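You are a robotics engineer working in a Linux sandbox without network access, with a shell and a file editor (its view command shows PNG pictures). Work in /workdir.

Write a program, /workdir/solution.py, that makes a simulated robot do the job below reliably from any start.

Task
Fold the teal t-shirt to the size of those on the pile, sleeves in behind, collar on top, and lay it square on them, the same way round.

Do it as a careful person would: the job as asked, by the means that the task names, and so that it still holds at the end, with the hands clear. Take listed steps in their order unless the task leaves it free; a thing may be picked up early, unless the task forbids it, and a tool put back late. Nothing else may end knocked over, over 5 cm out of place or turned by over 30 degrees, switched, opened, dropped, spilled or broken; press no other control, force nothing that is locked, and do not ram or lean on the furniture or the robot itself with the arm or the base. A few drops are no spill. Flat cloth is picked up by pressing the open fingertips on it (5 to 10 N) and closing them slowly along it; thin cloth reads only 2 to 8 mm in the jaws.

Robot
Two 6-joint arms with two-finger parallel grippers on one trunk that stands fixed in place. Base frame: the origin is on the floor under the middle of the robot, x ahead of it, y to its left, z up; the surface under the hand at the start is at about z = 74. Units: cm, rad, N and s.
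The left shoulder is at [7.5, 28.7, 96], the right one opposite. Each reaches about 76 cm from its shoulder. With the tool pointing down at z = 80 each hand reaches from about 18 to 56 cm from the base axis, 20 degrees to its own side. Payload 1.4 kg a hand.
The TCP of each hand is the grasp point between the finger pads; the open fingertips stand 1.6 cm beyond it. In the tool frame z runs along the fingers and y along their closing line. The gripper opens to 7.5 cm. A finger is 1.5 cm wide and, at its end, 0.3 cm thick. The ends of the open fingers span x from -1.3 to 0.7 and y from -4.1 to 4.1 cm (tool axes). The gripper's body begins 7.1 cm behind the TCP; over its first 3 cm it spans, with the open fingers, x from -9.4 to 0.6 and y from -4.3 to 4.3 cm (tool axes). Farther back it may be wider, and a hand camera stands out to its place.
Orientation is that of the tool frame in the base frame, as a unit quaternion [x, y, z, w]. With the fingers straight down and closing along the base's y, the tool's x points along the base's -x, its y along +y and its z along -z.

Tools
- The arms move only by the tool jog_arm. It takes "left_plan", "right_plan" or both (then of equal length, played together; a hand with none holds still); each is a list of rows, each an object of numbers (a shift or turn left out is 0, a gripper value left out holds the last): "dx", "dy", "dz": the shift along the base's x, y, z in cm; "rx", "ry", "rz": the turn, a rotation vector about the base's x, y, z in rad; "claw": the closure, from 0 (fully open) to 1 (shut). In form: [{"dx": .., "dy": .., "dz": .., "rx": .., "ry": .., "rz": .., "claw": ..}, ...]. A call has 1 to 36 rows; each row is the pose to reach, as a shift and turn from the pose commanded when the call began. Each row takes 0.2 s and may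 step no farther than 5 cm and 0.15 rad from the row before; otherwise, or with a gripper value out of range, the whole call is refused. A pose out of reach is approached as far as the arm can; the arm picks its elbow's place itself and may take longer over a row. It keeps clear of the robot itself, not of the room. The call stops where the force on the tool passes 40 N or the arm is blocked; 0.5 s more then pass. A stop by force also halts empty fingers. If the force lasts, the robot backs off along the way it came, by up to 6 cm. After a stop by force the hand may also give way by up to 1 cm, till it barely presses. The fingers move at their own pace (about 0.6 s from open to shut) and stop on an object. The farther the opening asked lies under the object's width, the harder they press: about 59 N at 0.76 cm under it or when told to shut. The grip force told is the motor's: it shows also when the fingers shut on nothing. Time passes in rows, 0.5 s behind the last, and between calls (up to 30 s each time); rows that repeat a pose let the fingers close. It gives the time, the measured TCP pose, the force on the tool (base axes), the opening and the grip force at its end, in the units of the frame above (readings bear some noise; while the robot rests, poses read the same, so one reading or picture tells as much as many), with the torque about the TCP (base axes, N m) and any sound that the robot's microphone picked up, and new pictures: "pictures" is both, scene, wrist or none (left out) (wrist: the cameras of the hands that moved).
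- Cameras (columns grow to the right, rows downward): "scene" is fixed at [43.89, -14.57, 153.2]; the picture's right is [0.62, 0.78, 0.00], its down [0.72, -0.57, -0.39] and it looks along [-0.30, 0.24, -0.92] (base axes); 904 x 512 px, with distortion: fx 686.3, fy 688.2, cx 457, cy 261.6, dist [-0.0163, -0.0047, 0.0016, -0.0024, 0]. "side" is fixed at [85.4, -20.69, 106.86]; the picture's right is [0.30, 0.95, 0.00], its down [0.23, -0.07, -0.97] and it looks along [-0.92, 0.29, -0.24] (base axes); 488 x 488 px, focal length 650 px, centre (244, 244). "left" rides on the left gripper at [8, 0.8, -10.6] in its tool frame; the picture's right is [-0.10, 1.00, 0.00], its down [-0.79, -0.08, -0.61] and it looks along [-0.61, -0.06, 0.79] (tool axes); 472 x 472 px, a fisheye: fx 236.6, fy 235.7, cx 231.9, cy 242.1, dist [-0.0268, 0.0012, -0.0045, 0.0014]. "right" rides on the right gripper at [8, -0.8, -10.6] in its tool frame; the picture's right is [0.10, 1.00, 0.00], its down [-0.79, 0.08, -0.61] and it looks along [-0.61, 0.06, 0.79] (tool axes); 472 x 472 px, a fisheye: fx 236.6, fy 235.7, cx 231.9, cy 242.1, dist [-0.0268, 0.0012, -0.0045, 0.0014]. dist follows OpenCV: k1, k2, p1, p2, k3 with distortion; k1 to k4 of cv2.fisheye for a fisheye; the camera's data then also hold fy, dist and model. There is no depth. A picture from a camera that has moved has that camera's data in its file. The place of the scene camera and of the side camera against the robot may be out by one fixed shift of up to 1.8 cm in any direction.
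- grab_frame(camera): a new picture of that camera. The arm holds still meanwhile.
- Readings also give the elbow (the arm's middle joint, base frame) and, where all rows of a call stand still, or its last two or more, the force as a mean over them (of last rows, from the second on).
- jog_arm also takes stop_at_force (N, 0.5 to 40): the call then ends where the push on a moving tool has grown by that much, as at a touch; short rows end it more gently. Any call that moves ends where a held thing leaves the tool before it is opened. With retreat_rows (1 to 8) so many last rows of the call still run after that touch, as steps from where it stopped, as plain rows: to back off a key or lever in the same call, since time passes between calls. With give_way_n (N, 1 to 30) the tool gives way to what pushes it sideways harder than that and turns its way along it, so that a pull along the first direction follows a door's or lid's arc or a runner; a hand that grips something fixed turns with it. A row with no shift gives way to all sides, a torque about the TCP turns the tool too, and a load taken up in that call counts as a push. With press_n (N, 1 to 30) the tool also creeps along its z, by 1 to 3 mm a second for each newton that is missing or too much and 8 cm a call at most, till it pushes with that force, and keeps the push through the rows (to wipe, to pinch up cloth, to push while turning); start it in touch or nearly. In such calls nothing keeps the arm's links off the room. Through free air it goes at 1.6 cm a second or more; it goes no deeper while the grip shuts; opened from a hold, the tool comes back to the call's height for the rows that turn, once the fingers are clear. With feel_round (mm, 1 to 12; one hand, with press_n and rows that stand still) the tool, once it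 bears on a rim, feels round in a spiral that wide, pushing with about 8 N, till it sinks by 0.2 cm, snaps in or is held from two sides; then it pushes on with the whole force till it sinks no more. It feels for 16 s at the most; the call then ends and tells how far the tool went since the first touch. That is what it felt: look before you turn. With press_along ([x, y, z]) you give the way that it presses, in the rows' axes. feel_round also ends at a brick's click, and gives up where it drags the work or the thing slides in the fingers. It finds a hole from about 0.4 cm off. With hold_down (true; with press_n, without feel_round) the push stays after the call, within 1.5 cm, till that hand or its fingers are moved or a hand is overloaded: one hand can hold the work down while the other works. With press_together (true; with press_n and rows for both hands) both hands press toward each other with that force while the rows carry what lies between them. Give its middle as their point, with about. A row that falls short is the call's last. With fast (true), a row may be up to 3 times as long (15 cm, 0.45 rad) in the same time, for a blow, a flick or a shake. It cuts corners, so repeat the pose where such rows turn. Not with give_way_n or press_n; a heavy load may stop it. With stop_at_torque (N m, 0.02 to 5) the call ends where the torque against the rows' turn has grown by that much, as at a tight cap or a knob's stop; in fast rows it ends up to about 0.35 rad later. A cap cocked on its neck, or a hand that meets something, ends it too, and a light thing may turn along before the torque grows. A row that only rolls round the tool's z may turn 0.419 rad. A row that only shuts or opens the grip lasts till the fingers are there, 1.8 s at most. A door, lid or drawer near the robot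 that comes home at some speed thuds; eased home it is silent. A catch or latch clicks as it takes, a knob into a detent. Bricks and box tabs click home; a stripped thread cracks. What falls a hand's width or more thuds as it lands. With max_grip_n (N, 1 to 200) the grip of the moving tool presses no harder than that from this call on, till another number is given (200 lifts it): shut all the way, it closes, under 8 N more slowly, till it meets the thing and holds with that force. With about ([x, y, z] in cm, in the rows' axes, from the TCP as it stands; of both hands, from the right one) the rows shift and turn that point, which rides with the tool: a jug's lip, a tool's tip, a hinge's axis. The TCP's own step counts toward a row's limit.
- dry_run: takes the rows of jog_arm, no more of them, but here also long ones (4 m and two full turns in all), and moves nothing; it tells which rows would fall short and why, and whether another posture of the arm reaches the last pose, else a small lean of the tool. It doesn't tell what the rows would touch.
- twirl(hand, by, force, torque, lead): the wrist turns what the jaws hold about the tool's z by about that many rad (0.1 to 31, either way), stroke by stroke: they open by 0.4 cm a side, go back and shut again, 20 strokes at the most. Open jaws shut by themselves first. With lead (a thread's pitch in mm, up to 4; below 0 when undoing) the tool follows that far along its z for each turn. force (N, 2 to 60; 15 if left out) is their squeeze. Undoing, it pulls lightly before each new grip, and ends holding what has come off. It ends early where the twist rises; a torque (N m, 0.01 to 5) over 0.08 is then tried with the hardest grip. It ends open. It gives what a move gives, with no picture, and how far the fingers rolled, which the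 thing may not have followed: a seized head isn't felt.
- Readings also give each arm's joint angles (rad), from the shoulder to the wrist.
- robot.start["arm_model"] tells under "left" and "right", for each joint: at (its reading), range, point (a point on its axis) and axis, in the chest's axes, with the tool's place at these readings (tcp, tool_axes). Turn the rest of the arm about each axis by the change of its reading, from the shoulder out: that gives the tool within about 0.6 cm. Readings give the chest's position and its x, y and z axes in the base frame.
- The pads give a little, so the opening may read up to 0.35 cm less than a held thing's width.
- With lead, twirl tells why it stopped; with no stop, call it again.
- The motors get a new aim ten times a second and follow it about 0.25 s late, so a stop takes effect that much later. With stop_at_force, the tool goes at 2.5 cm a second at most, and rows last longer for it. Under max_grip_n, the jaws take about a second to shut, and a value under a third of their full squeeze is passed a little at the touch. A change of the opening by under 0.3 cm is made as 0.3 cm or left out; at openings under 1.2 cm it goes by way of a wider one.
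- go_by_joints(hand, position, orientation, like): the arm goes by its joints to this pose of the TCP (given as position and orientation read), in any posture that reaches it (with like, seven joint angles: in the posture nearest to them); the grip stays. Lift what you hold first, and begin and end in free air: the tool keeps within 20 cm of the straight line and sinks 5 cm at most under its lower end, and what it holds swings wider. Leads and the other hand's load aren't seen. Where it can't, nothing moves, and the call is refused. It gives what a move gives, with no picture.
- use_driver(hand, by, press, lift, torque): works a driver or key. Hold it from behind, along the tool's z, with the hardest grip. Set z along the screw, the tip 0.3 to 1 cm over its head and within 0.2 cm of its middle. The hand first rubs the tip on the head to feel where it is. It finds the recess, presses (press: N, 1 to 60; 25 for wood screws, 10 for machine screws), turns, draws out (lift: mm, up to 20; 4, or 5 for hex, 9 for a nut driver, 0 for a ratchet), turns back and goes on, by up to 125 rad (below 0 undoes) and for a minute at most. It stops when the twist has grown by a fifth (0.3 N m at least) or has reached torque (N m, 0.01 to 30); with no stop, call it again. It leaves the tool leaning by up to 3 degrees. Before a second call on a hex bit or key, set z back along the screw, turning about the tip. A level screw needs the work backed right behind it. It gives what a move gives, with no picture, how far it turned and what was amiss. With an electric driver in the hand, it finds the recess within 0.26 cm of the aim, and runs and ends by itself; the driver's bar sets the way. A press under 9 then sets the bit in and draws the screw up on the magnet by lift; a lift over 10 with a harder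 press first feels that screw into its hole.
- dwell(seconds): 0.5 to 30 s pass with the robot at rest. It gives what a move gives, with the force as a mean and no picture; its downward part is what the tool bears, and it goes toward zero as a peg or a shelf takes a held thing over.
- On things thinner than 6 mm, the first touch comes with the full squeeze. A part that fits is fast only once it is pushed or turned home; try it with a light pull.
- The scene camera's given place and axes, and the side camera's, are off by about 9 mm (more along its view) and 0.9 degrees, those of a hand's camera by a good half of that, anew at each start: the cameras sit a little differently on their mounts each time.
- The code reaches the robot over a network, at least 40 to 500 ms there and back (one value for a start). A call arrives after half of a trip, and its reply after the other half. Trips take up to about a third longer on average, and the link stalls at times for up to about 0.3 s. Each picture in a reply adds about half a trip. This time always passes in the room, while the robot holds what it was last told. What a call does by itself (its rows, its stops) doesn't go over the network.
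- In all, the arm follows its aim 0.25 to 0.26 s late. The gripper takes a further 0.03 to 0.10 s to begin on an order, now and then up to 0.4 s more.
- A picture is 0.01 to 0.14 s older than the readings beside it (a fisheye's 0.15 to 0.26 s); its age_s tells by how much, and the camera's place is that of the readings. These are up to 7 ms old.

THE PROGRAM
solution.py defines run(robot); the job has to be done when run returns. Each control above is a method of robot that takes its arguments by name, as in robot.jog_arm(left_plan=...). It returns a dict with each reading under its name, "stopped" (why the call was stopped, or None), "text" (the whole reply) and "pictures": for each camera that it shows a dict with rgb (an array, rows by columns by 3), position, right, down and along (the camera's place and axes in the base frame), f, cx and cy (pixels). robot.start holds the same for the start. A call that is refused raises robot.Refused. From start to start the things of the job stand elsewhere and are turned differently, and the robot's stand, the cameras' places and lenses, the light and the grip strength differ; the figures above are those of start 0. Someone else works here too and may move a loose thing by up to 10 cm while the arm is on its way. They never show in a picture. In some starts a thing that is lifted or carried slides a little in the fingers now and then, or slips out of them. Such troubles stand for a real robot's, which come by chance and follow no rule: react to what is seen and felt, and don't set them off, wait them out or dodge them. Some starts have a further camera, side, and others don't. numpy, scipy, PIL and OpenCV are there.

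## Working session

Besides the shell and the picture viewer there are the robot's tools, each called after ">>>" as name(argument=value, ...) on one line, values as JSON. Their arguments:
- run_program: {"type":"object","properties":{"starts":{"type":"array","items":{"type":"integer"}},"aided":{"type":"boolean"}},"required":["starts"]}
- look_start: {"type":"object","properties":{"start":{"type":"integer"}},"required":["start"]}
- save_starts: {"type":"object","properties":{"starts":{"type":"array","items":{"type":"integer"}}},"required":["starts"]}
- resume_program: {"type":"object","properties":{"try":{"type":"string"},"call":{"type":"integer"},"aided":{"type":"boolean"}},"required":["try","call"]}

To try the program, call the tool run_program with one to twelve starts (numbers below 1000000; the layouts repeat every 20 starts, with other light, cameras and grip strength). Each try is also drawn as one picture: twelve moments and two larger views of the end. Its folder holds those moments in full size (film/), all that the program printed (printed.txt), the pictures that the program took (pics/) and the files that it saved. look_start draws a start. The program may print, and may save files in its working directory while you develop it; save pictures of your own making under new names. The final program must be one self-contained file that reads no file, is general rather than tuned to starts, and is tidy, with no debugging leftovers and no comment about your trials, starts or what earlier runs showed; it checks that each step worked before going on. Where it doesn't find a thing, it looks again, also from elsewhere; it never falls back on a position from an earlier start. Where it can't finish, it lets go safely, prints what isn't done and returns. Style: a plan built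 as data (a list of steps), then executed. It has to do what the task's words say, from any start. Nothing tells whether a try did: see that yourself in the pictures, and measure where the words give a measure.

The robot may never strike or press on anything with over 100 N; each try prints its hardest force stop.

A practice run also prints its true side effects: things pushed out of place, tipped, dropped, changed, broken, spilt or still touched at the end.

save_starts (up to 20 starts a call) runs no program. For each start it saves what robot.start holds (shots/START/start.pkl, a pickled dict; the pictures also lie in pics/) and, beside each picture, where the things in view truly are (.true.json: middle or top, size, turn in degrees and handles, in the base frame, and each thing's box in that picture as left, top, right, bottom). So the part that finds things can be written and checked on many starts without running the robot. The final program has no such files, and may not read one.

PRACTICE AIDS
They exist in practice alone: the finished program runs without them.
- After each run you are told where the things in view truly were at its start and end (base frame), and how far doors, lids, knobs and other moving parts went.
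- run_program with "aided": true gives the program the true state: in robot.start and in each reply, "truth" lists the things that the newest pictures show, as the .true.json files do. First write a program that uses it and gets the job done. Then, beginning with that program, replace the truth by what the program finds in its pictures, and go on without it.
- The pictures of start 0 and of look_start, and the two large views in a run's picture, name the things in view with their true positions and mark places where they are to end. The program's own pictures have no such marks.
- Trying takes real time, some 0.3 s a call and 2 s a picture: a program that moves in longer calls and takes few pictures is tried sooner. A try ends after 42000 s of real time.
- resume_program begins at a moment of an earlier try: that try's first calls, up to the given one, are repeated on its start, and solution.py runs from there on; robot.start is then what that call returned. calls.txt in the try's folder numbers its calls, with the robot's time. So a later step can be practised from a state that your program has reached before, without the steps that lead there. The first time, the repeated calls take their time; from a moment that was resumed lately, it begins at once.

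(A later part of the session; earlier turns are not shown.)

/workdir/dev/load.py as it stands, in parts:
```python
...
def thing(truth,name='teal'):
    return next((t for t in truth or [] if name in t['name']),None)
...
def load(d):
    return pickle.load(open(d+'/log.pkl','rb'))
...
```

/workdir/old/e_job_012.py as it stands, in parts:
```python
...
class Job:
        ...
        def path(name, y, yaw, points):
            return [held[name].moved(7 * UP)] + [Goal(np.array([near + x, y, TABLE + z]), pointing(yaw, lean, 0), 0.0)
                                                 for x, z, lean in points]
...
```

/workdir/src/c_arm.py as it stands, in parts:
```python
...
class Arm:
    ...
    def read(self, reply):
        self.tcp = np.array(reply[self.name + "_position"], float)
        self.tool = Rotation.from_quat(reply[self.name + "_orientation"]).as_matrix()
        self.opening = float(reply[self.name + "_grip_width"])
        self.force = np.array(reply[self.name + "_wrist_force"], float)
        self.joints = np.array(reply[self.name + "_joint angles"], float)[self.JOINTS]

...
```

```bash
cd /workdir && cat src/a_head.py src/c_arm.py
```

```text
"""Fold the teal t-shirt and lay it on the pile.

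Lengths are in cm in the robot's base frame, angles in degrees unless noted.
"""
import re
from contextlib import suppress
from functools import partial
from typing import Callable, NamedTuple

import cv2
import numpy as np
from scipy.optimize import least_squares
from scipy.spatial import cKDTree
from scipy.spatial.transform import Rotation

HANDS = ("left", "right")
TABLE = 74.0                # height of the table top
OPEN = 7.5                  # widest opening of a gripper
TIP = 1.6                   # the fingertips stand this far beyond the TCP


class Trouble(Exception):
    """A step did not work."""


class PastMending(Trouble):
    """A step did not work, and another try cannot put that right."""


class OutOfReach(Trouble):
    """An arm cannot get there."""


def unit(vector):
    return np.asarray(vector, float) / np.linalg.norm(vector)


def at(xy, z):
    return np.array([xy[0], xy[1], z], float)


def bearing(vector):
    return float(np.degrees(np.arctan2(vector[1], vector[0])))


def wrap(angle):
    return (angle + 180) % 360 - 180


def toward(angle):
    return np.array([np.cos(np.radians(angle)), np.sin(np.radians(angle))])


def turn_matrix(vector):
    return cv2.Rodrigues(np.asarray(vector, float))[0]


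def turn_vector(matrix):
    return Rotation.from_matrix(matrix).as_rotvec()


# ------------------------------------------------------------------ arms

class Goal(NamedTuple):
    """Where the point between the fingertips is to be, and what the hand does there."""
    tip: np.ndarray
    tool: np.ndarray
    opening: float
    push: float = 0.0       # N, downward

    def moved(self, shift, **changes):
        return self._replace(tip=self.tip + shift, **changes)


def pointing(yaw, lean=0.0, heading=None):
    """The tool's axes. At yaw 0 the fingers close along y; they lean out toward the heading."""
    hinge = at(toward((yaw if heading is None else heading) - 90), 0)
    return turn_matrix(np.radians(lean) * hinge) @ turn_matrix([0, 0, np.radians(yaw)]) @ np.diag([-1.0, 1, -1])


def between(first, second, part):
    turn = turn_matrix(part * turn_vector(second.tool @ first.tool.T))
    return Goal(first.tip + part * (second.tip - first.tip), turn @ first.tool,
                second.opening, first.push + part * (second.push - first.push))


class Arm:
    """One arm: its kinematics, its joints' friction and what its camera tells of its readings' errors."""

    JOINTS = [0, 1, 3, 4, 5, 6]
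    LAG_UP = np.array([0.005, 0.021, 0.014, 0.027, 0.019, 0.02])     # rad that a joint trails its aim
    LAG_DOWN = np.array([0.005, 0.030, 0.021, 0.027, 0.019, 0.02])
    STIFFNESS = np.array([8000, 8000, 8000, 1000, 1000, 1000])       # N cm / rad
    BENT = 1.05                                                      # rad; a straighter elbow is not accurate
    OFF_JOINTS = [0, 3, 4, 5]                                        # whose readings may be off
    ERROR_SPREAD = np.radians([0.4, 3.0, 1.5, 2.5, 0.5, 0.5])        # of these, and of the camera's tilt
    DROOP = 0.04                                                     # rad that the wrist gives under a level tool

    def __init__(self, name, start):
        self.name = name
        model = {key: np.array(value, float) for key, value in start["arm_model"][name].items()}
        chest, axes = np.array(start["chest position"], float), np.array(start["chest axes"], float)
        self.zero, self.limits = model["at"][self.JOINTS], model["range"][self.JOINTS] + [0.012, -0.012]
        self.limits[2, 0] = 0.36                                     # never a straight elbow
        self.points = chest + model["point"][self.JOINTS] @ axes
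        self.axes = np.array([unit(axis) for axis in model["axis"][self.JOINTS] @ axes])
        self.home = chest + model["tcp"] @ axes, Rotation.from_matrix((model["tool_axes"] @ axes).T).as_matrix()
        self.mounts, self.tilts, self.errors, self.zeroed = [], [], np.zeros(6), np.zeros((3, 6))
        self.ahead = self.solve(Goal(at(self.points[0] + [30, 0, 0], TABLE + 10), pointing(0), 0), self.zero)[0]
        self.zeroed = self.forward(self.ahead)[2]
        self.read(start)
        self.rest()

    def read(self, reply):
        self.tcp = np.array(reply[self.name + "_position"], float)
        self.tool = Rotation.from_quat(reply[self.name + "_orientation"]).as_matrix()
        self.opening = float(reply[self.name + "_grip_width"])
        self.force = np.array(reply[self.name + "_wrist_force"], float)
        self.joints = np.array(reply[self.name + "_joint angles"], float)[self.JOINTS]

    def rest(self):
        """Take it that the arm aims at where it stands."""
        self.aim, self.lag = (self.tcp, self.tool), np.zeros(6)
        self.goal = Goal(*self.truly(self.joints)[:2], 0.0 if self.opening < 1 else self.opening)

    def miss(self):
        """How far the fingertips are from their goal."""
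        return self.truly(self.joints)[0] - self.goal.tip

    def forward(self, joints):
        """The TCP, the tool's axes, and how both go with each joint."""
        turn, shift, points, axes = np.eye(3), np.zeros(3), [], []
        for point, axis, angle in zip(self.points, self.axes, joints - self.zero):
            points.append(turn @ point + shift)
            axes.append(turn @ axis)
            turn = turn @ turn_matrix(axis * angle)
            shift = points[-1] - turn @ point
        tcp = turn @ self.home[0] + shift
        return tcp, turn @ self.home[1], np.cross(axes, tcp - points).T, np.array(axes).T

    def truly(self, joints):
        """As forward, but for the fingertips and with the errors of the readings put right.

        The wrist's errors turn the tool; they also shift it, except where the arm points straight ahead.
        """
        tcp, tool, moves, turns = self.forward(joints)
        lean = tool[:2, 2] @ unit((tcp - self.points[0])[:2])
        tcp = tcp + (moves - self.zeroed)[:, 3:] @ self.errors[1:4] + moves[:, 3] * self.DROOP * lean
        tool = turn_matrix(turns[:, self.OFF_JOINTS] @ self.errors[:4]) @ tool
        return tcp + TIP * tool[:, 2], tool, moves, turns

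    def solve(self, goal, joints):
        """The joint readings at which the hand is truly at the goal, and by how many cm and degrees it misses."""
        low, high = self.limits[:, 0] + self.LAG_DOWN, self.limits[:, 1] - self.LAG_UP
        for _ in range(40):
            tip, tool, moves, turns = self.truly(joints)
            miss = np.r_[goal.tip - tip, 5 * turn_vector(goal.tool @ tool.T)]
            rates = np.vstack([moves, 5 * turns])
            step = np.linalg.solve(rates.T @ rates + 0.3 * np.eye(6), rates.T @ miss)
            rates[:, ((joints <= low) & (step < 0)) | ((joints >= high) & (step > 0))] = 0
            step = np.linalg.solve(rates.T @ rates + 0.3 * np.eye(6), rates.T @ miss)
            joints = np.clip(joints + step * min(1, 0.3 / (np.abs(step).max() + 1e-9)), low, high)
            if np.abs(step).max() < 3e-4:
                break
        return joints, np.linalg.norm(miss[:3]), np.degrees(np.linalg.norm(miss[3:]) / 5)

    def reachable(self, goal):
        joints, miss, twist = self.solve(goal, self.ahead)
        if miss > 0.2 or twist > 1.5 or joints[2] < 0.7 * self.BENT:
            raise OutOfReach(f"the {self.name} hand cannot reach {np.round(goal.tip)}")
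        return goal

    def upright(self, tip, yaw, opening, lean=0):
        """A goal with level fingertips, turned and leaning no more than it takes to reach the place."""
        out = bearing(tip - self.points[0])
        way = np.sign((out - yaw + 180) % 360 - 180)
        for more, turn in sorted(((more, turn) for more in range(0, 41 - lean, 4) for turn in range(0, 41, 10)),
                                 key=lambda pair: pair[0] + 0.8 * pair[1]):
            goal = Goal(tip, pointing(yaw + way * turn, lean + more), opening)
            joints, miss, twist = self.solve(goal, self.ahead)
            if miss < 0.2 and twist < 1.5 and joints[2] > self.BENT:
                return goal
        raise OutOfReach(f"the {self.name} hand cannot reach {np.round(tip)}")

    def leaning(self, tip, yaw, least=0, most=45, heading=None):
        """A goal for shut fingers, leaning (out from the shoulder) no more than it takes to reach the place."""
        out, joints = bearing(tip - self.points[0]) if heading is None else heading, self.ahead
        for lean in range(int(least), most + 1, 5):
            goal = Goal(tip, pointing(yaw, lean, out), 0.0)
            joints, miss, twist = self.solve(goal, joints)
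            if miss < 0.2 and twist < 1.5 and joints[2] > self.BENT - lean / 130:
                return goal
        raise OutOfReach(f"the {self.name} hand cannot reach {np.round(tip)}")

    def aims(self, goals):
        """The poses to command, so that the soft, sticking joints bring the hand through these goals.

        Also gives by how much the joints trail their aim at the end.
        """
        joints, moved, lag, result = self.joints, self.joints, self.lag, []
        for goal in goals:
            joints = self.solve(goal, joints)[0]
            going = np.abs(joints - moved) > 0.003
            lag = np.where(going, np.where(joints > moved, self.LAG_UP, -self.LAG_DOWN), lag)
            moved = np.where(going, joints, moved)
            press = -goal.push * self.forward(joints)[2][2] / self.STIFFNESS
            result.append((*self.forward(np.clip(joints + lag + press, *self.limits.T))[:2], goal.opening))
        return result, lag

    def plan(self, aims):
        """Aims as the rows of a call."""
        return [dict(zip(("dx", "dy", "dz", "rx", "ry", "rz", "claw"), map(float, (
            *(tcp - self.aim[0]), *turn_vector(tool @ self.aim[1].T), np.clip(1 - opening / OPEN, 0, 1)))))
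            for tcp, tool, opening in aims]

    def view(self, picture, strict=False):
        """The picture with its true pose; it also improves what is known of the arm's errors.

        If strict, gives None where the room's edges do not agree with the pose.
        """
        view = View(picture, self.tcp, self.tool, self.opening)
        mount = view.mount() if self.opening > 3 else None
        if mount is not None:
            self.mounts.append(mount)
        _, tool, _, turns = self.forward(self.joints)
        rates = np.c_[turns[:, self.OFF_JOINTS], tool[:, :2]]
        tilt, doubt = view.tilt(np.zeros(3), 3.5)
        if strict and len(self.tilts) > 1 and (np.abs(tilt - rates @ self.errors) > np.radians(1.6) + 2 * doubt).any():
            return None
        self.tilts.append((rates, tilt, doubt))
        design, seen, doubt = (np.concatenate(part) for part in zip(*self.tilts))
        doubt = np.radians(0.3) + 2 * doubt
        for tolerance in (99, 3, 1.5, 1.5):
            weight = doubt ** -2 / (1 + ((design @ self.errors - seen) / (tolerance * doubt)) ** 2)
            self.errors = np.linalg.solve((design.T * weight) @ design + np.diag(self.ERROR_SPREAD ** -2),
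                                          (design.T * weight) @ seen)
        mount = np.median(self.mounts, 0) if self.mounts else (view.place - view.tcp) @ view.tool
        tip, true_tool = self.truly(self.joints)[:2]
        shift = tip - TIP * true_tool[:, 2] - self.forward(self.joints)[0]
        view.put_right(shift, view.tilt(rates @ self.errors, 0.3)[0], mount)
        return view


class Hands:
    """Moves both arms along paths of goals."""

    def __init__(self, robot):
        self.robot = robot
        self.arms = {name: Arm(name, robot.start) for name in HANDS}

    def __getitem__(self, name):
        return self.arms[name]

    def in_steps(self, paths, last, step, turn):
        """The paths from these goals on, the hands in step, by about so many cm and rad at a time."""
        fine, last = {name: [] for name in paths}, dict(last)
        for goals in zip(*paths.values()):
            count = max(max(np.linalg.norm(goal.tip - last[name].tip) / step,
                            np.linalg.norm(turn_vector(goal.tool @ last[name].tool.T)) / turn, 1)
                        for name, goal in zip(paths, goals))
            count = int(np.ceil(count - 0.05))
            for name, goal in zip(paths, goals):
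                fine[name] += [between(last[name], goal, (i + 1) / count) for i in range(count)]
                last[name] = goal
        return fine

    def move(self, paths, step=3.5, wait=0):
        """Go through the goals of each path, by about `step` cm a row."""
        fine = self.in_steps(paths, {name: self[name].goal for name in paths}, step, 0.115)
        aims, lags = zip(*(self[name].aims(goals + goals[-1:] * wait) for name, goals in fine.items()))
        rows, short = [dict(zip(paths, row)) for row in zip(*aims)], 0
        while rows:
            rows = self.in_rows(rows)
            done, gap = self.jog(rows[:36])
            rows, short = rows[done:], short + (gap > 0)
            if gap > 3 or short > 5:
                raise OutOfReach("a move fell short")
        for (name, goals), lag in zip(paths.items(), lags):
            self[name].goal, self[name].lag = goals[-1], lag

    def in_rows(self, aims):
        """The rows of (TCP, tool, opening) for each hand, with no step longer than the robot takes."""
        last, rows = {name: self[name].aim for name in aims[0]}, []
        for row in aims:
            steps = {name: (tcp - last[name][0], turn_vector(tool @ last[name][1].T), opening)
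                     for name, (tcp, tool, opening) in row.items()}
            count = 1 + int(max(max(np.linalg.norm(shift) / 4.95, np.linalg.norm(turn) / 0.147)
                                for shift, turn, _ in steps.values()))
            for part in np.arange(1, count + 1) / count:
                rows.append({name: (last[name][0] + part * shift, turn_matrix(part * turn) @ last[name][1], opening)
                             for name, (shift, turn, opening) in steps.items()})
            last = row
        return rows

    def jog(self, rows):
        """One call. Gives how many rows it took, and by how many cm the last of them fell short."""
        plans = {name + "_plan": self[name].plan([row[name] for row in rows]) for name in rows[0]}
        try:
            reply = self.robot.jog_arm(**plans)
        except self.robot.Refused as refusal:
            raise Trouble(f"a move was refused: {refusal}") from refusal
        short = [(int(row), float(gap) + 0.01)
                 for row, gap in re.findall(r"\(row (\d+):.*?short by ([\d.]+) cm", reply["text"])]
        short and note("short", text=[line for line in reply["text"].splitlines() if "approached" in line])
        for name, arm in self.arms.items():
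            arm.read(reply)
            if name in rows[0]:
                arm.aim = rows[-1][name][:2]
                if short or reply["stopped"]:
                    arm.rest()
        if reply["stopped"]:
            raise Trouble(f"a move was stopped: {reply['stopped']}")
        return max(short, default=(len(rows), 0))

    def can_do(self, paths):
        """Whether the arms can go through these goals without meeting each other or the body."""
        fine = self.in_steps(paths, {name: goals[0] for name, goals in paths.items()}, 6.5, 0.4)
        aims = {name: self[name].aims(goals)[0] for name, goals in fine.items()}
        for first in range(0, min(map(len, aims.values())), 36):
            text = self.robot.dry_run(**{name + "_plan": self[name].plan(aims[name][first:first + 36])
                                         for name in paths})["text"]
            note("dry", text=text[:400])
            if "fall short" in text:
                return False
        return True

    def view(self, name):
        """A picture of that hand's camera, taken when the wrist has come to rest."""
        for strict in (True, True, False):
            view = self[name].view(self.robot.grab_frame(camera=name)["pictures"][name], strict)
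            if view:
                return view
            note("retake")
            reply = self.robot.dwell(seconds=0.5)
            for arm in self.arms.values():
                arm.read(reply)
```

```bash
cd /workdir && cat src/b_view.py src/d_shape.py dev/variants.py dev/harness.py; cat dev/load.py; ls dev
```

```text
# ------------------------------------------------------------------ cameras

MAP_ORIGIN = np.array([8.0, -66.0])     # the table as a picture from above:
MAP_SIZE = (300, 460)                   # columns run along x, rows along y
MAP_SCALE = 4.0                         # pixels per cm
MAP_XY = MAP_ORIGIN + np.stack(np.meshgrid(*map(np.arange, MAP_SIZE)), -1) / MAP_SCALE


def tealness(rgb):
    """About 3.5 on the teal shirt and -1 on the table; a colour cast shifts both alike."""
    red, green, blue = np.moveaxis(rgb.astype(np.float32), -1, 0)
    return np.where(blue < 1.35 * green + 5, (green - red) / (green + red + 30) / 0.085, 0)


def teal(colours, seen):
    """Which pixels of a map show the teal shirt."""
    value = tealness(colours) * seen
    return value > max(1, np.percentile(np.r_[value[value > 1], 0], 85) - 3)


def yellowness(rgb):
    """Over 1 on the top shirt of the pile, but not on its print."""
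    red, green, blue = np.moveaxis(rgb.astype(np.float32), -1, 0)
    return np.where((red > 0.9 * green) & (green > 0.64 * red), (green - blue) / (green + blue + 40) / 0.22, 0)


class View:
    """A picture of a hand's fisheye camera, with the tool's pose as it was read."""

    def __init__(self, picture, tcp, tool, opening):
        self.rgb = np.asarray(picture["rgb"])
        self.focal = np.array([picture["f"], picture.get("fy", picture["f"])])
        self.centre = np.array([picture["cx"], picture["cy"]])
        self.dist = np.asarray(picture["dist"], float)
        self.axes = np.array([picture[name] for name in ("right", "down", "along")], float)
        self.place = np.array(picture["position"], float)
        self.tcp, self.tool, self.opening = tcp, tool, opening
        self.edges, self.lengths = self.room_edges()

    def stretch(self, angle):
        return 1 + sum(k * angle ** (2 * i + 2) for i, k in enumerate(self.dist[:4]))

    def pixels(self, points):
        local = (points - self.place) @ self.axes.T
        radius = np.hypot(local[..., 0], local[..., 1]) + 1e-9
        angle = np.minimum(np.arctan2(radius, local[..., 2]), 1.4)
        return self.centre + self.focal * local[..., :2] * (angle * self.stretch(angle) / radius)[..., None]

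    def rays(self, pixels):
        flat = (pixels - self.centre) / self.focal
        radius = np.linalg.norm(flat, axis=-1, keepdims=True) + 1e-9
        angle = radius
        for _ in range(5):
            angle = radius / self.stretch(angle)
        return np.concatenate([flat / radius * np.sin(angle), np.cos(angle)], -1) @ self.axes

    def clear(self, rays, margin=0.35):
        """Which rays lie in the picture's circle and pass by the hand's own gripper."""
        local, eye = rays @ self.tool, (self.place - self.tcp) @ self.tool
        reach = eye[0] / np.maximum(-local[..., 0], 1e-3)
        side, depth = np.abs(eye[1] + reach * local[..., 1]), eye[2] + reach * local[..., 2]
        shut = (OPEN - self.opening) / 2
        outer = np.interp(depth, [-9.0, -8.8, -6.5, -4.8, -0.5, 2.3], [1.8, 4.2, 6.6, 6.6, 4.9, 4.2])
        inner = np.interp(depth, [-5.9, -5.7, 0.0, 2.3], [-9.0, 2.5, 3.4, 3.9])
        hidden = ((depth < 2.3 + margin) & (side > inner - shut - margin)
                  & (side < outer - shut * (depth > -6.5) + margin))
        return ~hidden & (rays @ self.axes[2] > np.cos(1.06))

    def fingertip(self, guess):
        """The pixel of the dark finger's point near a guessed pixel."""
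        column, row = np.round(guess).astype(int)
        patch = cv2.GaussianBlur(self.rgb[row - 26:row + 40, column - 26:column + 27, 1], (0, 0), 0.6)
        patch = cv2.resize(patch, None, fx=3, fy=3, interpolation=cv2.INTER_CUBIC).astype(float)
        dark, light = np.percentile(patch[-30:], 15), np.percentile(patch[:90], 30)
        count, labels = cv2.connectedComponents((patch <= dark + 0.4 * abs(light - dark)).astype(np.uint8))
        rows, columns = np.nonzero(labels == 1 + np.bincount(labels[-1], minlength=count)[1:].argmax())
        point = [columns[rows < rows.min() + 6].mean(), rows.min()]
        return np.array([column - 26, row - 26]) + (np.array(point) - 1) / 3

    def mount(self):
        """The camera's place in the tool frame, from where it sees the open fingertips; or None."""
        half = self.opening / 2 + 0.15
        tips = self.tcp + np.array([[0.65, -half, TIP], [0.65, half, TIP]]) @ self.tool.T
        rays = self.rays(np.array([self.fingertip(guess) for guess in self.pixels(tips)]))
        across = [np.eye(3) - np.outer(ray, ray) for ray in rays]
        place = np.linalg.solve(across[0] + across[1], across[0] @ tips[0] + across[1] @ tips[1])
        if np.linalg.norm(across[0] @ (tips[0] - place)) > 0.09 or np.linalg.norm(place - self.place) > 2.2:
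            return None
        return (place - self.tcp) @ self.tool

    def room_edges(self):
        """Rays to both ends of the straight edges that belong to neither gripper nor shirts."""
        grey = cv2.GaussianBlur(cv2.cvtColor(self.rgb, cv2.COLOR_RGB2GRAY).astype(np.float32), (0, 0), 0.9)
        found = cv2.createLineSegmentDetector(cv2.LSD_REFINE_STD, 1.0).detect(np.uint8(np.sqrt(grey * 255)))[0]
        ends = np.zeros((0, 2, 2)) if found is None else found.reshape(-1, 2, 2).astype(float)
        length = np.linalg.norm(ends[:, 0] - ends[:, 1], axis=1)
        middle = ends.mean(1)
        cloth = cv2.dilate(np.uint8(tealness(cv2.blur(self.rgb, (5, 5))) > 2), np.ones((15, 15)))
        column, row = np.clip(middle.astype(int), 0, np.array(grey.shape[::-1]) - 1).T
        keep = (length > 9) & self.clear(self.rays(middle), 1.2) & (cloth[row, column] == 0)
        return self.rays(ends[keep]), length[keep]

    def tilt(self, guess, spread):
        """The turn (a rotation vector) that makes the room's edges run along the base's axes.

        It is sought within about `spread` degrees of the guess. Also gives how well it is known.
        """
        normals = np.cross(self.edges[:, 0], self.edges[:, 1])
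        normals /= np.linalg.norm(normals, axis=1, keepdims=True)
        middles = self.edges.sum(1) / np.linalg.norm(self.edges.sum(1), axis=1, keepdims=True)
        lever = np.sqrt(np.maximum(1 - middles ** 2, 0.05))
        noise = (np.radians(0.25) + 0.25 / self.lengths)[:, None]
        prior = np.radians(spread) ** -2

        steps = np.radians(spread) * np.linspace(-2.1, 2.1, 13)
        trials = np.stack(np.meshgrid(steps, steps, steps), -1).reshape(-1, 3)
        miss = np.abs(normals @ Rotation.from_rotvec(guess + trials).as_matrix().transpose(0, 2, 1)) / lever
        votes = np.exp(-(miss.min(2) / (noise[:, 0] + np.radians(0.8))) ** 2) @ self.lengths
        turn = guess + trials[np.argmax((votes + 1) * (1 - 0.02 * prior * (trials ** 2).sum(1)))]

        for slack in np.radians([1.0, 0.7, 0.5, 0.3, 0.15, 0, 0, 0]):
            turned = normals @ turn_matrix(turn).T
            miss = turned / lever
            weight = (noise + slack) ** -2 / (1 + (miss / (1.5 * (noise + slack))) ** 2) ** 2
            weight *= np.abs(miss) == np.abs(miss).min(1, keepdims=True)
            hessian, slope = prior * np.eye(3), prior * (turn - guess)
            for axis in range(3):
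                rate = np.cross(turned, np.eye(3)[axis]) / lever[:, [axis]]
                hessian += (rate * weight[:, [axis]]).T @ rate
                slope += rate.T @ (weight[:, axis] * miss[:, axis])
            turn = turn - np.linalg.solve(hessian, slope)
        return turn, np.sqrt(np.diag(np.linalg.inv(hessian)))

    def put_right(self, shift, turn, mount):
        """Shift and turn the tool's pose as read, and set the camera on its true mount."""
        self.tcp = self.tcp + shift
        self.tool, self.axes = turn_matrix(turn) @ self.tool, self.axes @ turn_matrix(turn).T
        self.place = self.tcp + self.tool @ mount

    def from_above(self, height):
        """The map's colours as if all lay at this height, and which of its pixels are in sight."""
        points = np.dstack([MAP_XY, np.full(MAP_XY.shape[:2], height)])
        pixels = self.pixels(points).astype(np.float32)
        rays = (points - self.place) / np.linalg.norm(points - self.place, axis=-1, keepdims=True)
        inside = (pixels > 1).all(-1) & (pixels < np.array(self.rgb.shape[1::-1]) - 2).all(-1)
        colours = cv2.remap(self.rgb, pixels[..., 0], pixels[..., 1], cv2.INTER_LINEAR)
        return colours, inside & self.clear(rays)


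# ------------------------------------------------------------------ shapes

class Frame(NamedTuple):
    """Flat coordinates on a garment: s runs along the angle, t to the right of it."""
    origin: np.ndarray
    angle: float

    def axes(self):
        return np.array([toward(self.angle), toward(self.angle - 90)])

    def point(self, s, t):
        return self.origin + np.array([s, t]) @ self.axes()

    def local(self, points):
        return (points - self.origin) @ self.axes().T


class Outline:
    """A patch on the map."""

    def __init__(self, contour, mask, seen):
        self.mask = cv2.drawContours(np.zeros(seen.shape, np.uint8), [contour], 0, 1, -1) > 0
        holes = cv2.findContours(np.uint8(self.mask & (mask == 0)), cv2.RETR_EXTERNAL, cv2.CHAIN_APPROX_NONE)[0]
        hole = max(holes, key=cv2.contourArea, default=np.zeros((0, 1, 2), np.int32))
        self.print = MAP_ORIGIN + hole[:, 0] / MAP_SCALE
        self.points = MAP_ORIGIN + contour[:, 0] / MAP_SCALE
        self.area = self.mask.sum() / MAP_SCALE ** 2
        self.centre = MAP_XY[self.mask].mean(0)
        cut_off = cv2.dilate(np.uint8(~seen), np.ones((5, 5)), borderValue=1)[contour[:, 0, 1], contour[:, 0, 0]] > 0
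        self.hidden = cut_off.mean()
        self.edge = self.points[~cut_off]

    @classmethod
    def all_of(cls, mask, seen):
        """The patches of the mask, the largest first."""
        mask = cv2.morphologyEx(np.uint8(mask & seen), cv2.MORPH_OPEN, np.ones((3, 3)))
        contours = cv2.findContours(mask, cv2.RETR_EXTERNAL, cv2.CHAIN_APPROX_NONE)[0]
        return [cls(contour, mask, seen) for contour in sorted(contours, key=cv2.contourArea, reverse=True)
                if cv2.contourArea(contour) > 20 * MAP_SCALE ** 2]

    def hull_sides(self):
        """The straight sides of the convex hull, as pairs of ends, anticlockwise."""
        hull = cv2.approxPolyDP(cv2.convexHull(np.float32(self.points)), 0.45, True)[:, 0].astype(float)
        return list(zip(hull, np.roll(hull, -1, 0)))

    def box(self, angle):
        """The rectangle of the outline, turned about by the angle: its middle as a frame, its length and width."""
        best = None
        for trial in angle + np.arange(-44, 45, 1.0):
            local = Frame(self.centre, trial).local(self.points)
            low, high = np.percentile(local, [4, 96], axis=0)
            misfit = np.minimum(np.abs(np.c_[local - low, local - high]).min(1), 1.5).mean()
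            if best is None or misfit < best[0]:
                best = misfit, Frame(Frame(self.centre, trial).point(*(low + high) / 2), trial), *(high - low)
        return best[1:]


def corner(local, s, t):
    """The point that lies farthest in the direction (s, t)."""
    return local[np.argmax(local @ [s, t])]


def fit_line(points, angle):
    """A frame along the line through most of the points, pointing about along the angle."""
    dx, dy, x, y = cv2.fitLine(np.float32(points), cv2.DIST_HUBER, 0.2, 0.01, 0.01)[:, 0]
    return Frame(np.array([x, y], float), angle + (bearing([dx, dy]) - angle + 90) % 180 - 90)


def free_depth(colours, seen, shirt):
    """From which x to which x the table is clear in front of the robot."""
    colours = cv2.blur(colours, (3, 3)).astype(float) + 4
    tint, light = np.log(colours[..., 0] / colours[..., 2]), colours[..., 1]
    near = cv2.dilate(np.uint8(shirt.mask), np.ones((9, 9))) > 0
    ring = (cv2.dilate(np.uint8(shirt.mask), np.ones((33, 33))) > 0) & ~near & seen
    bare = (np.abs(tint - np.median(tint[ring]) - 0.1) < 0.42) & (light > 0.3 * np.median(light[ring]))
    band = seen & (np.abs(MAP_XY[..., 1]) < 17)
    taken = ((~bare & ~near & band).sum(0) > 0.3 * band.sum(0)) | (band.sum(0) < 40)
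    xs = MAP_XY[0, :, 0]
    return (xs[taken & (xs < shirt.centre[0])].max(initial=xs[0]),
            xs[taken & (xs > shirt.centre[0])].min(initial=xs[-1]))


def find_shirt(colours, seen, farthest):
    patches = Outline.all_of(teal(colours, seen) & (MAP_XY[..., 0] < farthest + 3.5), seen)
    return patches[0] if patches and patches[0].area > 150 else None


def find_pile(colours, seen):
    """The yellow patch that is a rectangle and bears a print."""
    for patch in Outline.all_of(yellowness(colours) > 1, seen):
        if 250 < patch.area < 500 and patch.area > 0.85 * np.prod(cv2.minAreaRect(np.float32(patch.points))[1]):
            if print_on(patch, colours) is not None:
                return patch
    return None


def print_on(patch, colours):
    """The middle of the round, orange print on a yellow patch, or None."""
    inner = cv2.erode(np.uint8(patch.mask), np.ones((13, 13))) > 0
    redness = cv2.GaussianBlur((colours[..., 0] + 1.0) / (colours[..., 1] + 1.0), (0, 0), 1.5)
    for spot in Outline.all_of(redness > np.percentile(redness[inner], [40, 93]).mean(), inner):
        if spot.area > 0.8 * np.pi * cv2.minEnclosingCircle(np.float32(spot.points))[1] ** 2:
            return spot.centre
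    return None


def slip_of(view, outline, spot, height):
    """By how much a hand above the spot is truly off from where it is taken to be, against the outline.

    Also gives the share of the edges near the spot that do not agree with the outline.
    """
    colours, seen = view.from_above(height)
    edge = np.concatenate([patch.edge for patch in Outline.all_of(teal(colours, seen), seen)] + [np.zeros((0, 2))])
    edge = edge[np.linalg.norm(edge - spot[:2], axis=1) < 16][::2]
    if len(edge) < 15:
        return np.zeros(3), 1.0
    known, rays = cKDTree(np.r_[outline.points, outline.print]), (edge - view.place[:2]) / (view.place[2] - spot[2])
    weights = np.exp(-(np.linalg.norm(edge - spot[:2], axis=1) / 12) ** 2)

    def gaps(slip):
        return known.query(edge + slip[:2] + rays * slip[2])[0]

    trials = [np.array([x, y, 0.0]) for x in range(-5, 6) for y in range(-5, 6)]
    guess = min(trials, key=lambda slip: np.minimum(gaps(slip), 1.5) @ weights + 0.2 * np.linalg.norm(slip))
    slip = least_squares(lambda slip: np.r_[weights * gaps(slip), slip * [0.15, 0.15, 0.5]], guess + 0.05,
                         bounds=([-6, -6, -1.5], [6, 6, 1.5]), loss="soft_l1", f_scale=0.25).x
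    return slip, float((gaps(slip) > 1.0) @ weights / weights.sum())


V = dict(film=('fold_in_half',))
VARIANTS = [{}, dict(BACK=4.5)]

# ---- development harness
import os, pickle, time, traceback, sys
LOG = []
def _short(v):
    if isinstance(v, np.ndarray): return np.round(v, 2).tolist()
    if isinstance(v, (float, np.floating)): return round(float(v), 2)
    if isinstance(v, Goal): return _short(v.tip)
    if isinstance(v, dict): return {k: _short(x) for k, x in v.items()}
    if isinstance(v, (tuple, list)): return [_short(x) for x in v]
    return v
def _plain(v):
    if isinstance(v, dict): return {k: _plain(x) for k, x in v.items()}
    if isinstance(v, (tuple, list)): return [_plain(x) for x in v]
    return v
def _stack():
    f, names = sys._getframe(), []
    while f:
        if f.f_code.co_filename == _stack.__code__.co_filename and f.f_code.co_name[0] not in '_<' and f.f_code.co_name not in ('run', 'note', 'call', 'attempt', 'fault_in'): names.append(f.f_code.co_name)
        f = f.f_back
    return '/'.join(names[::-1])
def note(tag, **data):
    LOG.append(dict(kind='note', tag=tag, where=_stack(), **_plain(data)))
    open('log.txt', 'a').write(f"  # {tag} {_short(data)}\n")
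class Recorder:
    def __init__(s, robot): s.r, s.start, s.Refused, s.t0, s.n, s.truth = robot, robot.start, robot.Refused, time.time(), 0, None
    def __getattr__(s, name):
        def call(**kw):
            where = _stack()
            if name == 'jog_arm' and any(w in where for w in V.get('film', ())) and 'survey' not in where and 'pinch' not in where and 'aim_at' not in where: kw = dict(kw, pictures='both')
            rep = getattr(s.r, name)(**kw); s.n += 1; s.truth = rep.get('truth', s.truth)
            LOG.append(dict(kind=name, n=s.n, where=where, args=kw, reply=rep))
            o = f"{s.n} {name} {where} t={rep.get('time_s')} real={time.time()-s.t0:.0f} stop={rep.get('stopped')}"
            if name == 'jog_arm':
                for h in HANDS:
                    if h + '_plan' in kw: o += f" | {h[0]} n={len(kw[h+'_plan'])} p={rep[h+'_position']} F={rep[h+'_wrist_force']} w={rep[h+'_grip_width']} g={rep[h+'_grasp_force']}"
            open('log.txt', 'a').write(o + '\n')
            return rep
        return call
_move, _view, _run = Hands.move, Arm.view, run
def _move2(self, paths, *a, **k):
    _move(self, paths, *a, **k)
    note('miss', **{h: self[h].truly(self[h].joints)[0] - self[h].goal.tip for h in paths})
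def _view2(self, picture, strict=False):
    v = _view(self, picture, strict)
    if v is None: return v
    LOG.append(dict(kind='view', where=_stack(), name=self.name, errors=self.errors.copy(), data={k: x for k, x in v.__dict__.items() if k not in ('edges', 'lengths')}))
    return v
Hands.move, Arm.view = _move2, _view2
def run(robot):
    number = int(os.getcwd().split('start')[-1].split('_')[0])
    V.update(VARIANTS[(number // 20) % len(VARIANTS)])
    globals().update({k: v for k, v in V.items() if k.isupper()})
    note('variant', **V)
    try:
        _run(Recorder(robot))
    except Exception:
        print(traceback.format_exc().splitlines()[-1][-150:]); open('log.txt', 'a').write(traceback.format_exc())
    finally:
        pickle.dump(LOG, open('log.pkl', 'wb'))
import sys,pickle,glob,time,os,json
sys.path.insert(0,'dev')
exec(''.join(open(f).read() for f in sorted(glob.glob('src/[a-e]_*.py'))))
np.set_printoptions(precision=1,suppress=True,linewidth=200)
def ortho(v,z,B):
    import geo
    cam=dict(rgb=v.rgb,position=v.place,right=v.axes[0],down=v.axes[1],along=v.axes[2],f=v.focal[0],fy=v.focal[1],cx=v.centre[0],cy=v.centre[1],dist=v.dist,model='fisheye')
    im=geo.ortho(cam,*B,z=z); im=np.clip((im/255.)**0.8*255*1.1,0,255).astype(np.uint8)
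    return geo.grid(im,*B,step=10)
def dot(im,B,p,c=(0,255,255),r=3): cv2.circle(im,(int((B[3]-p[1])*B[4]),int((B[1]-p[0])*B[4])),r,c,-1)
def line(im,B,P,c=(255,0,0),closed=True): cv2.polylines(im,[np.int32([[(B[3]-p[1])*B[4],(B[1]-p[0])*B[4]] for p in P])],closed,c,1)
def sheet(ims,cols,out):
    ims=list(ims)
    while len(ims)%cols: ims.append(np.zeros_like(ims[0]))
    cv2.imwrite(out,np.vstack([np.hstack(ims[i:i+cols]) for i in range(0,len(ims),cols)]),[1,87])
def thing(truth,name='teal'):
    return next((t for t in truth or [] if name in t['name']),None)
import solution as _S
def load(d):
    return pickle.load(open(d+'/log.pkl','rb'))
def mkview(e):
    v=View.__new__(View); v.__dict__.update(e['data']); return v
build.sh
cl.py
cm.pkl
cm.py
cm_data.py
cm_fit.pkl
cm_fit.py
collect.py
ct.py
ct2.py
ct3.py
e1.py
e2.py
e3.py
e4.py
e5.py
e6.py
e7.py
e8.py
ed.py
fake.py
final.py
fit1.py
fit2.py
fit3.py
fit4.py
fit5.py
geo.py
harness.py
hd.py
hm.py
hp.py
kin.py
lg.sh
lib.py
ln.py
load.py
looks.py
manh.py
maps.py
mont.py
notes.py
o1.py
o2.py
op.py
ov.py
p1.py
p10.py
p11.py
p12.py
p2.py
p3.py
p4.py
p5.py
p6.py
p7.py
p8.py
p9.py
pr.py
probe.py
probe2.py
q1.py
q2.py
q3.py
q4.py
q5.py
q6.py
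q7.py
q8.py
q9.py
r1.py
replan.py
res.py
seq.py
sl.py
spy.py
sq.py
t1.py
t10.py
t2.py
t3.py
t4.py
t5.py
t6.py
t7.py
t8.py
t9.py
tc.py
tile.py
tr.py
u1.py
u2.py
u3.py
u4.py
u5.py
u6.py
v1.py
v10.py
v11.py
v12.py
v2.py
v3.py
v4.py
v5.py
v6.py
v7.py
v8.py
v9.py
variants.py
w1.py
w2.py
w3.py
w4.py
w5.py
x1.py
x2.py
x3.py
x4.py
x5.py
x6.py
y1.py
y2.py
y3.py
zp.py
zq.py
zr.py
zs.py
zt.py
zw.py
```

```bash
cd /workdir && sed -i "s/film=('fold_in_half',)/film=()/" dev/variants.py && cat dev/sq.py dev/ln.py dev/final.py; python dev/ln.py 032 033; python dev/sq.py 033
```

```text
exec(open('dev/load.py').read())
# sq.py RUN: on the pile before and after squaring (pairs), with true corner errors
run=sys.argv[1]; ims=[]; only=sys.argv[2:]
def errs(L,i):
    trs=[x['reply'].get('truth') for x in L[:i] if 'reply' in x]; t=next(thing(tr) for tr in trs[::-1] if thing(tr)); y=next(thing(tr,'yellow t') for tr in trs[::-1] if thing(tr,'yellow t'))
    F=Frame(np.array(y['centre'][:2]),y['yaw']+90); c=F.local(np.array(t['corners'])[:,:2]); S=((1,-1),(1,1),(-1,1),(-1,-1))
    e=np.array([corner(c,a,b) for a,b in S])-np.array(S)*[11.45,9.45]
    return t,F,' '.join('%4.1f,%4.1f'%tuple(p) for p in e)+' nk %4.1f,%4.1f h%.1f'%(*(F.local(np.array(t['neck'][:2]))-[11.45,0]),t['top_z']-78.2)
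for d in sorted(glob.glob(f'runs/{run}_*'),key=lambda d:int(d.split('start')[-1])):
    if not os.path.exists(d+'/log.pkl'): continue
    L=load(d); n=int(d.split('start')[-1]); out=f'{n} v{(n//20)%2}'
    for w in ('check_on_pile','square_shoulders'):
        I=[i for i,e in enumerate(L) if e['kind']=='view' and w in e['where']]
        if not I: im=np.zeros((256,240,3),np.uint8); ims.append(im); continue
        i=I[0] if w=='check_on_pile' else I[-1]; t,F,txt=errs(L,i); out+=' | '+txt
        c=np.round(F.origin); B=[c[0]-16,c[0]+16,c[1]-15,c[1]+15,8]; im=ortho(mkview(L[i]),79.0,B)
        line(im,B,[F.point(a*11.45,b*9.45) for a,b in((1,1),(1,-1),(-1,-1),(-1,1))]); line(im,B,t['corners'],(0,0,255))
        cv2.putText(im,str(n),(30,18),0,0.6,(255,0,0),2); ims.append(im)
    print(out,[np.round(e['way'],1).tolist() for e in L if e.get('tag')=='shoulder'])
sheet(ims,6,'view/f.jpg')
exec(open('dev/load.py').read())
# ln.py RUN: true lengths on the table and on the pile
def dims(t,ang):
    F=Frame(np.array(t['centre'][:2]),ang); c=F.local(np.array(t['corners'])[:,:2]); c=np.array([corner(c,a,b) for a,b in((1,-1),(1,1),(-1,1),(-1,-1))])
    F=Frame(c[2:].mean(0)@F.axes()+F.origin,ang-bearing((c[:2].mean(0)-c[2:].mean(0))))
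    c=F.local(np.array(t['corners'])[:,:2]); c=np.array([corner(c,a,b) for a,b in((1,-1),(1,1),(-1,1),(-1,-1))])
    n=F.local(np.array(t['neck'][:2])); h=F.local(np.array(t['own_corners'])[:2,:2])
    return 'L %.1f R %.1f neck %.1f,%4.1f hem %.1f w %.1f/%.1f'%(c[0,0]-c[3,0],c[1,0]-c[2,0],*n,h[:,0].mean(),c[1,1]-c[0,1],c[2,1]-c[3,1])
for run in sys.argv[1:]:
  for d in sorted(glob.glob(f'runs/{run}_*'),key=lambda d:int(d.split('start')[-1])):
    if not os.path.exists(d+'/log.pkl'): continue
    L=load(d); tr=lambda i: next(thing(x['reply'].get('truth')) for x in L[:i][::-1] if 'reply' in x and thing(x['reply'].get('truth')))
    K=[i for i,e in enumerate(L) if e.get('tag')=='carry']; P=[i for i,e in enumerate(L) if e.get('tag')=='placed']
    if not K or not P: continue
    n=int(d.split('start')[-1]); a,b=tr(K[0]),tr(P[0])
    print(n,'v%d'%((n//20)%12),'len %.1f'%L[K[0]]['length'],'| table',dims(a,90),'h %.1f'%(a['top_z']-74),'| pile',dims(b,L[K[0]]['pile'][1]),'h %.1f'%(b['top_z']-78.2))
exec(open('dev/load.py').read())
# final.py out run cols where: first packet view of that step for each start, over the pile
out,run,cols=sys.argv[1],sys.argv[2],int(sys.argv[3]); ims=[]; which=int(sys.argv[4]) if len(sys.argv)>4 else 0
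for d in sorted(glob.glob(f'runs/{run}_*'),key=lambda d:int(d.split('start')[-1])):
    if not os.path.exists(d+'/log.pkl'): continue
    L=load(d); I=[i for i,e in enumerate(L) if e['kind']=='view' and 'check_on_pile' in e['where']]
    if not I: continue
    i=I[which]; e=L[i]; trs=[x['reply'].get('truth') for x in L[:i] if 'reply' in x]; t=thing(trs[-1]); y=next(thing(tr,'yellow t') for tr in trs[::-1] if thing(tr,'yellow t'))
    c=np.round(y['centre'][:2]); B=[c[0]-19,c[0]+19,c[1]-17,c[1]+17,9]
    im=ortho(mkview(e),79.2,B); F=Frame(np.array(y['centre'][:2]),y['yaw']+90)
    line(im,B,[F.point(a*11.45,b*9.45) for a,b in((1,1),(1,-1),(-1,-1),(-1,1))])
    txt=''
    if t:
        for p in t['own_corners']+[t['neck']]: dot(im,B,p,r=2)
        line(im,B,t['corners'],(0,0,255)); txt=f" top {t['top_z']}"
    cv2.putText(im,d.split('start')[-1]+txt,(30,18),0,0.6,(255,0,0),2); ims.append(im)
sheet(ims,cols,out)
5127 v4 len 23.5 | table L 21.0 R 22.5 neck 22.6, 1.7 hem 16.0 w 17.6/20.1 h 3.6 | pile L 22.6 R 25.7 neck 25.2, 2.1 hem 9.5 w 16.8/14.1 h 5.6
5147 v5 len 24.3 | table L 22.1 R 24.4 neck 23.6, 1.8 hem 15.5 w 15.6/19.0 h 3.6 | pile L 15.6 R 19.0 neck 10.5,-12.0 hem 9.2 w 24.4/22.1 h -0.6
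5163 v6 len 23.0 | table L 22.2 R 22.1 neck 22.6, 1.1 hem 16.5 w 18.2/19.0 h 3.7 | pile L 19.0 R 20.4 neck 20.8, 0.4 hem 15.2 w 20.3/18.6 h 3.8
5181 v7 len 23.0 | table L 21.9 R 21.1 neck 22.5, 0.6 hem 16.6 w 19.6/18.9 h 3.8 | pile L 20.7 R 19.4 neck 21.1, 0.9 hem 15.7 w 20.8/18.9 h 3.9
5200 v8 len 23.1 | table L 21.7 R 22.8 neck 22.9, 0.8 hem 16.7 w 17.2/18.7 h 3.3 | pile L 20.4 R 21.2 neck 21.2, 0.6 hem 15.7 w 18.2/18.9 h 4.3
5224 v9 len 23.2 | table L 21.8 R 23.0 neck 23.1, 1.2 hem 16.8 w 17.2/18.6 h 3.5 | pile L 20.8 R 21.8 neck 22.0, 1.1 hem 16.3 w 19.0/18.6 h 3.9
5245 v10 len 23.3 | table L 22.2 R 23.9 neck 22.8, 2.7 hem 16.0 w 14.5/18.7 h 3.5 | pile L 21.1 R 21.3 neck 21.8, 1.7 hem 15.4 w 18.0/18.6 h 3.7
5268 v11 len 24.1 | table L 22.6 R 24.0 neck 24.0, 2.1 hem 15.6 w 16.6/17.8 h 3.5 | pile L 22.1 R 24.5 neck 24.1, 1.5 hem 8.9 w 17.6/14.1 h 5.1
5290 v0 len 22.7 | table L 21.9 R 21.5 neck 22.2, 1.0 hem 16.5 w 17.8/18.8 h 3.9 | pile L 19.7 R 20.0 neck 20.4, 0.9 hem 15.3 w 18.7/18.6 h 4.0
5314 v1 len 22.8 | table L 21.5 R 21.3 neck 21.9, 1.5 hem 16.6 w 18.9/18.7 h 4.6 | pile L 19.8 R 20.2 neck 21.0, 0.6 hem 15.5 w 19.6/18.6 h 4.6
5336 v2 len 24.5 | table L 22.4 R 24.4 neck 23.8, 1.7 hem 15.6 w 16.3/18.6 h 3.9 | pile L 19.7 R 21.3 neck 21.4, 1.4 hem 13.8 w 17.9/18.4 h 4.4
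5357 v3 len 22.2 | table L 20.3 R 21.3 neck 21.5, 0.7 hem 17.6 w 18.0/19.0 h 3.9 | pile L 19.6 R 20.7 neck 20.5,-0.1 hem 16.8 w 19.0/18.9 h 3.5
5367 v4 len 23.5 | table L 21.8 R 22.9 neck 22.6, 1.7 hem 15.6 w 16.6/18.7 h 4.0 | pile L 20.6 R 20.9 neck 21.3, 1.4 hem 14.4 w 17.8/18.7 h 4.7
5387 v5 len 24.0 | table L 22.0 R 23.5 neck 23.6, 0.9 hem 16.0 w 18.2/19.8 h 3.2 | pile L 20.0 R 21.6 neck 16.9,-0.3 hem 14.3 w 17.0/19.8 h 4.7
5408 v6 len 23.9 | table L 22.1 R 23.5 neck 23.7, 1.3 hem 16.0 w 17.9/18.9 h 3.5 | pile L 19.3 R 22.1 neck 21.6, 1.0 hem 14.6 w 18.8/18.8 h 4.2
5436 v7 len 23.1 | table L 21.4 R 22.4 neck 22.8, 0.7 hem 16.3 w 17.5/18.9 h 3.7 | pile L 19.4 R 21.0 neck 21.3, 0.7 hem 15.3 w 19.9/18.7 h 4.1
5446 v8 len 23.0 | table L 21.3 R 22.9 neck 22.7, 1.9 hem 16.8 w 15.5/18.5 h 3.5 | pile L 19.1 R 20.1 neck 20.3, 1.7 hem 14.8 w 17.1/18.5 h 4.3
5461 v9 len 24.2 | table L 21.9 R 23.7 neck 23.9, 1.3 hem 15.3 w 17.8/19.8 h 3.5 | pile L 17.6 R 20.9 neck 19.4, 1.2 hem 13.0 w 18.2/18.2 h 4.8
5485 v10 len 24.1 | table L 22.2 R 24.4 neck 23.7, 2.7 hem 15.6 w 15.5/18.6 h 4.1 | pile L 19.6 R 24.0 neck 21.5, 2.9 hem 14.2 w 15.6/18.4 h 3.7
5517 v11 len 22.5 | table L 20.7 R 21.7 neck 22.2, 1.2 hem 16.7 w 19.5/19.9 h 3.4 | pile L 17.1 R 20.8 neck 19.9, 0.3 hem 14.5 w 21.3/19.2 h 4.6
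5522 v0 len 23.3 | table L 21.7 R 22.0 neck 22.6, 0.2 hem 15.7 w 18.6/19.8 h 3.5 | pile L 18.6 R 21.7 neck 20.7, 0.4 hem 14.6 w 19.8/19.2 h 4.4
5549 v1 len 23.1 | table L 21.6 R 21.6 neck 22.3, 1.1 hem 17.5 w 17.9/18.8 h 3.7 | pile L 18.4 R 19.7 neck 20.0, 1.0 hem 16.0 w 20.5/18.0 h 4.5
5572 v2 len 24.6 | table L 23.1 R 24.1 neck 24.3, 1.6 hem 15.7 w 16.4/19.6 h 3.7 | pile L 20.3 R 21.3 neck 21.5, 1.4 hem 14.3 w 18.2/19.7 h 4.2
5599 v3 len 22.6 | table L 22.4 R 21.3 neck 22.0, 1.2 hem 16.4 w 18.0/18.5 h 4.1 | pile L 20.3 R 21.1 neck 21.0, 1.1 hem 15.3 w 19.0/18.4 h 4.0
5367 v0 | -0.5, 1.7 -0.7, 0.6  1.3, 0.1  1.9, 0.3 nk -0.1, 2.6 h4.7 []
5387 v1 | -0.8, 0.8 -0.4,-1.1  0.9, 0.6  2.2,-0.4 nk -4.5,-0.3 h4.7 []
5408 v0 | -1.2, 0.7 -0.5, 0.6  0.4, 0.4  2.4, 0.6 nk  0.0, 1.7 h4.2 []
5436 v1 | -1.3,-0.9 -1.4, 0.1  0.5,-0.0  2.2, 0.1 nk -0.2, 0.3 h4.1 []
5446 v0 | -0.9, 1.4 -1.0,-0.4  1.8, 0.1  2.9, 0.5 nk -0.3, 2.1 h4.3 []
5461 v1 | -2.4, 0.4 -1.7,-0.3  0.4,-0.0  2.9, 0.6 nk -1.8, 1.2 h4.8 []
5485 v0 | -0.9,-1.5  2.0,-5.1  1.2,-0.8  2.4,-0.5 nk  0.6,-0.4 h3.7 |  0.3, 1.0  1.1,-1.9  0.7,-0.8  2.8,-0.4 nk  0.7, 3.1 h3.7 [[0.0, 3.0]]
5517 v1 | -2.6,-2.9 -0.7,-0.5  1.4, 0.2  3.4,-0.3 nk -0.6,-1.5 h4.6 []
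5522 v0 | -1.1,-1.0 -0.9,-0.1  0.3, 0.1  3.2,-0.3 nk -0.4,-0.2 h4.4 []
5549 v1 | -2.2,-1.1 -2.1, 0.6  1.0, 0.4  2.3, 1.1 nk -1.3, 0.7 h4.5 []
5572 v0 | -1.7, 0.0 -0.9,-0.7  0.8, 1.0  0.9, 0.2 nk -0.6, 1.1 h4.2 []
5599 v1 | -0.3, 0.7 -0.8, 0.7  1.1,-0.6  2.3,-0.0 nk -0.3, 1.8 h4.0 []
```

```bash
cd /workdir && cat > dev/tt.py <<'E'
exec(open('dev/load.py').read())
for run in sys.argv[1:]:
  for d in sorted(glob.glob(f'runs/{run}_*'),key=lambda d:int(d.split('start')[-1])):
    if not os.path.exists(d+'/log.pkl'): continue
    L=load(d); trs=[x['reply'].get('truth') for x in L if 'reply' in x]
    t=next(thing(tr) for tr in trs[::-1] if thing(tr)); y=next(thing(tr,'yellow t') for tr in trs[::-1] if thing(tr,'yellow t'))
    print(d.split('start')[-1],{k:v for k,v in t.items() if k in('size','yaw','top_z')},y['size'],y['yaw'])
print(t); print(y)
E
python dev/tt.py 033; ls runs/033_start5367; cat runs/033_start5367/printed.txt | head -30
```

```text
5367 {'top_z': 82.9} [18.9, 22.9, 2.1] -79.0
5387 {'top_z': 82.8} [18.9, 22.9, 2.1] -75.0
5408 {'top_z': 82.3} [18.9, 22.9, 2.1] -106.0
5436 {'top_z': 82.2} [18.9, 22.9, 2.1] -75.0
5446 {'top_z': 82.5} [18.9, 22.9, 2.1] -96.0
5461 {'top_z': 83.0} [18.9, 22.9, 2.1] -84.0
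5485 {'top_z': 81.9} [18.9, 22.9, 2.1] -92.0
5517 {'top_z': 82.7} [18.9, 22.9, 2.1] -76.0
5522 {'top_z': 82.5} [18.9, 22.9, 2.1] -89.0
5549 {'top_z': 82.7} [18.9, 22.9, 2.1] -78.0
5572 {'top_z': 82.4} [18.9, 22.9, 2.1] -110.0
5599 {'top_z': 82.2} [18.9, 22.9, 2.1] -114.0
{'name': 'teal t-shirt', 'centre': [39.6, -38.1, 79.5], 'corners': [[46.0, -51.6, 78.0], [54.1, -34.5, 78.7], [35.7, -25.6, 78.8], [27.2, -42.0, 79.9]], 'top_z': 82.2, 'own_corners': [[47.8, -35.8, 79.7], [44.1, -42.5, 79.0], [44.6, -36.3, 79.7], [41.0, -39.9, 79.3]], 'lies_open': 0.3, 'neck': [49.8, -44.2, 78.3]}
{'name': 'folded yellow t-shirt', 'centre': [40.3, -37.9, 77.1], 'size': [18.9, 22.9, 2.1], 'yaw': -114.0, 'tilt': 0, 'foot_top_z': [76.1, 78.2]}
calls.txt
film.png
log.pkl
log.txt
printed.txt
solution.py
The shirt lies folded on the pile.
```

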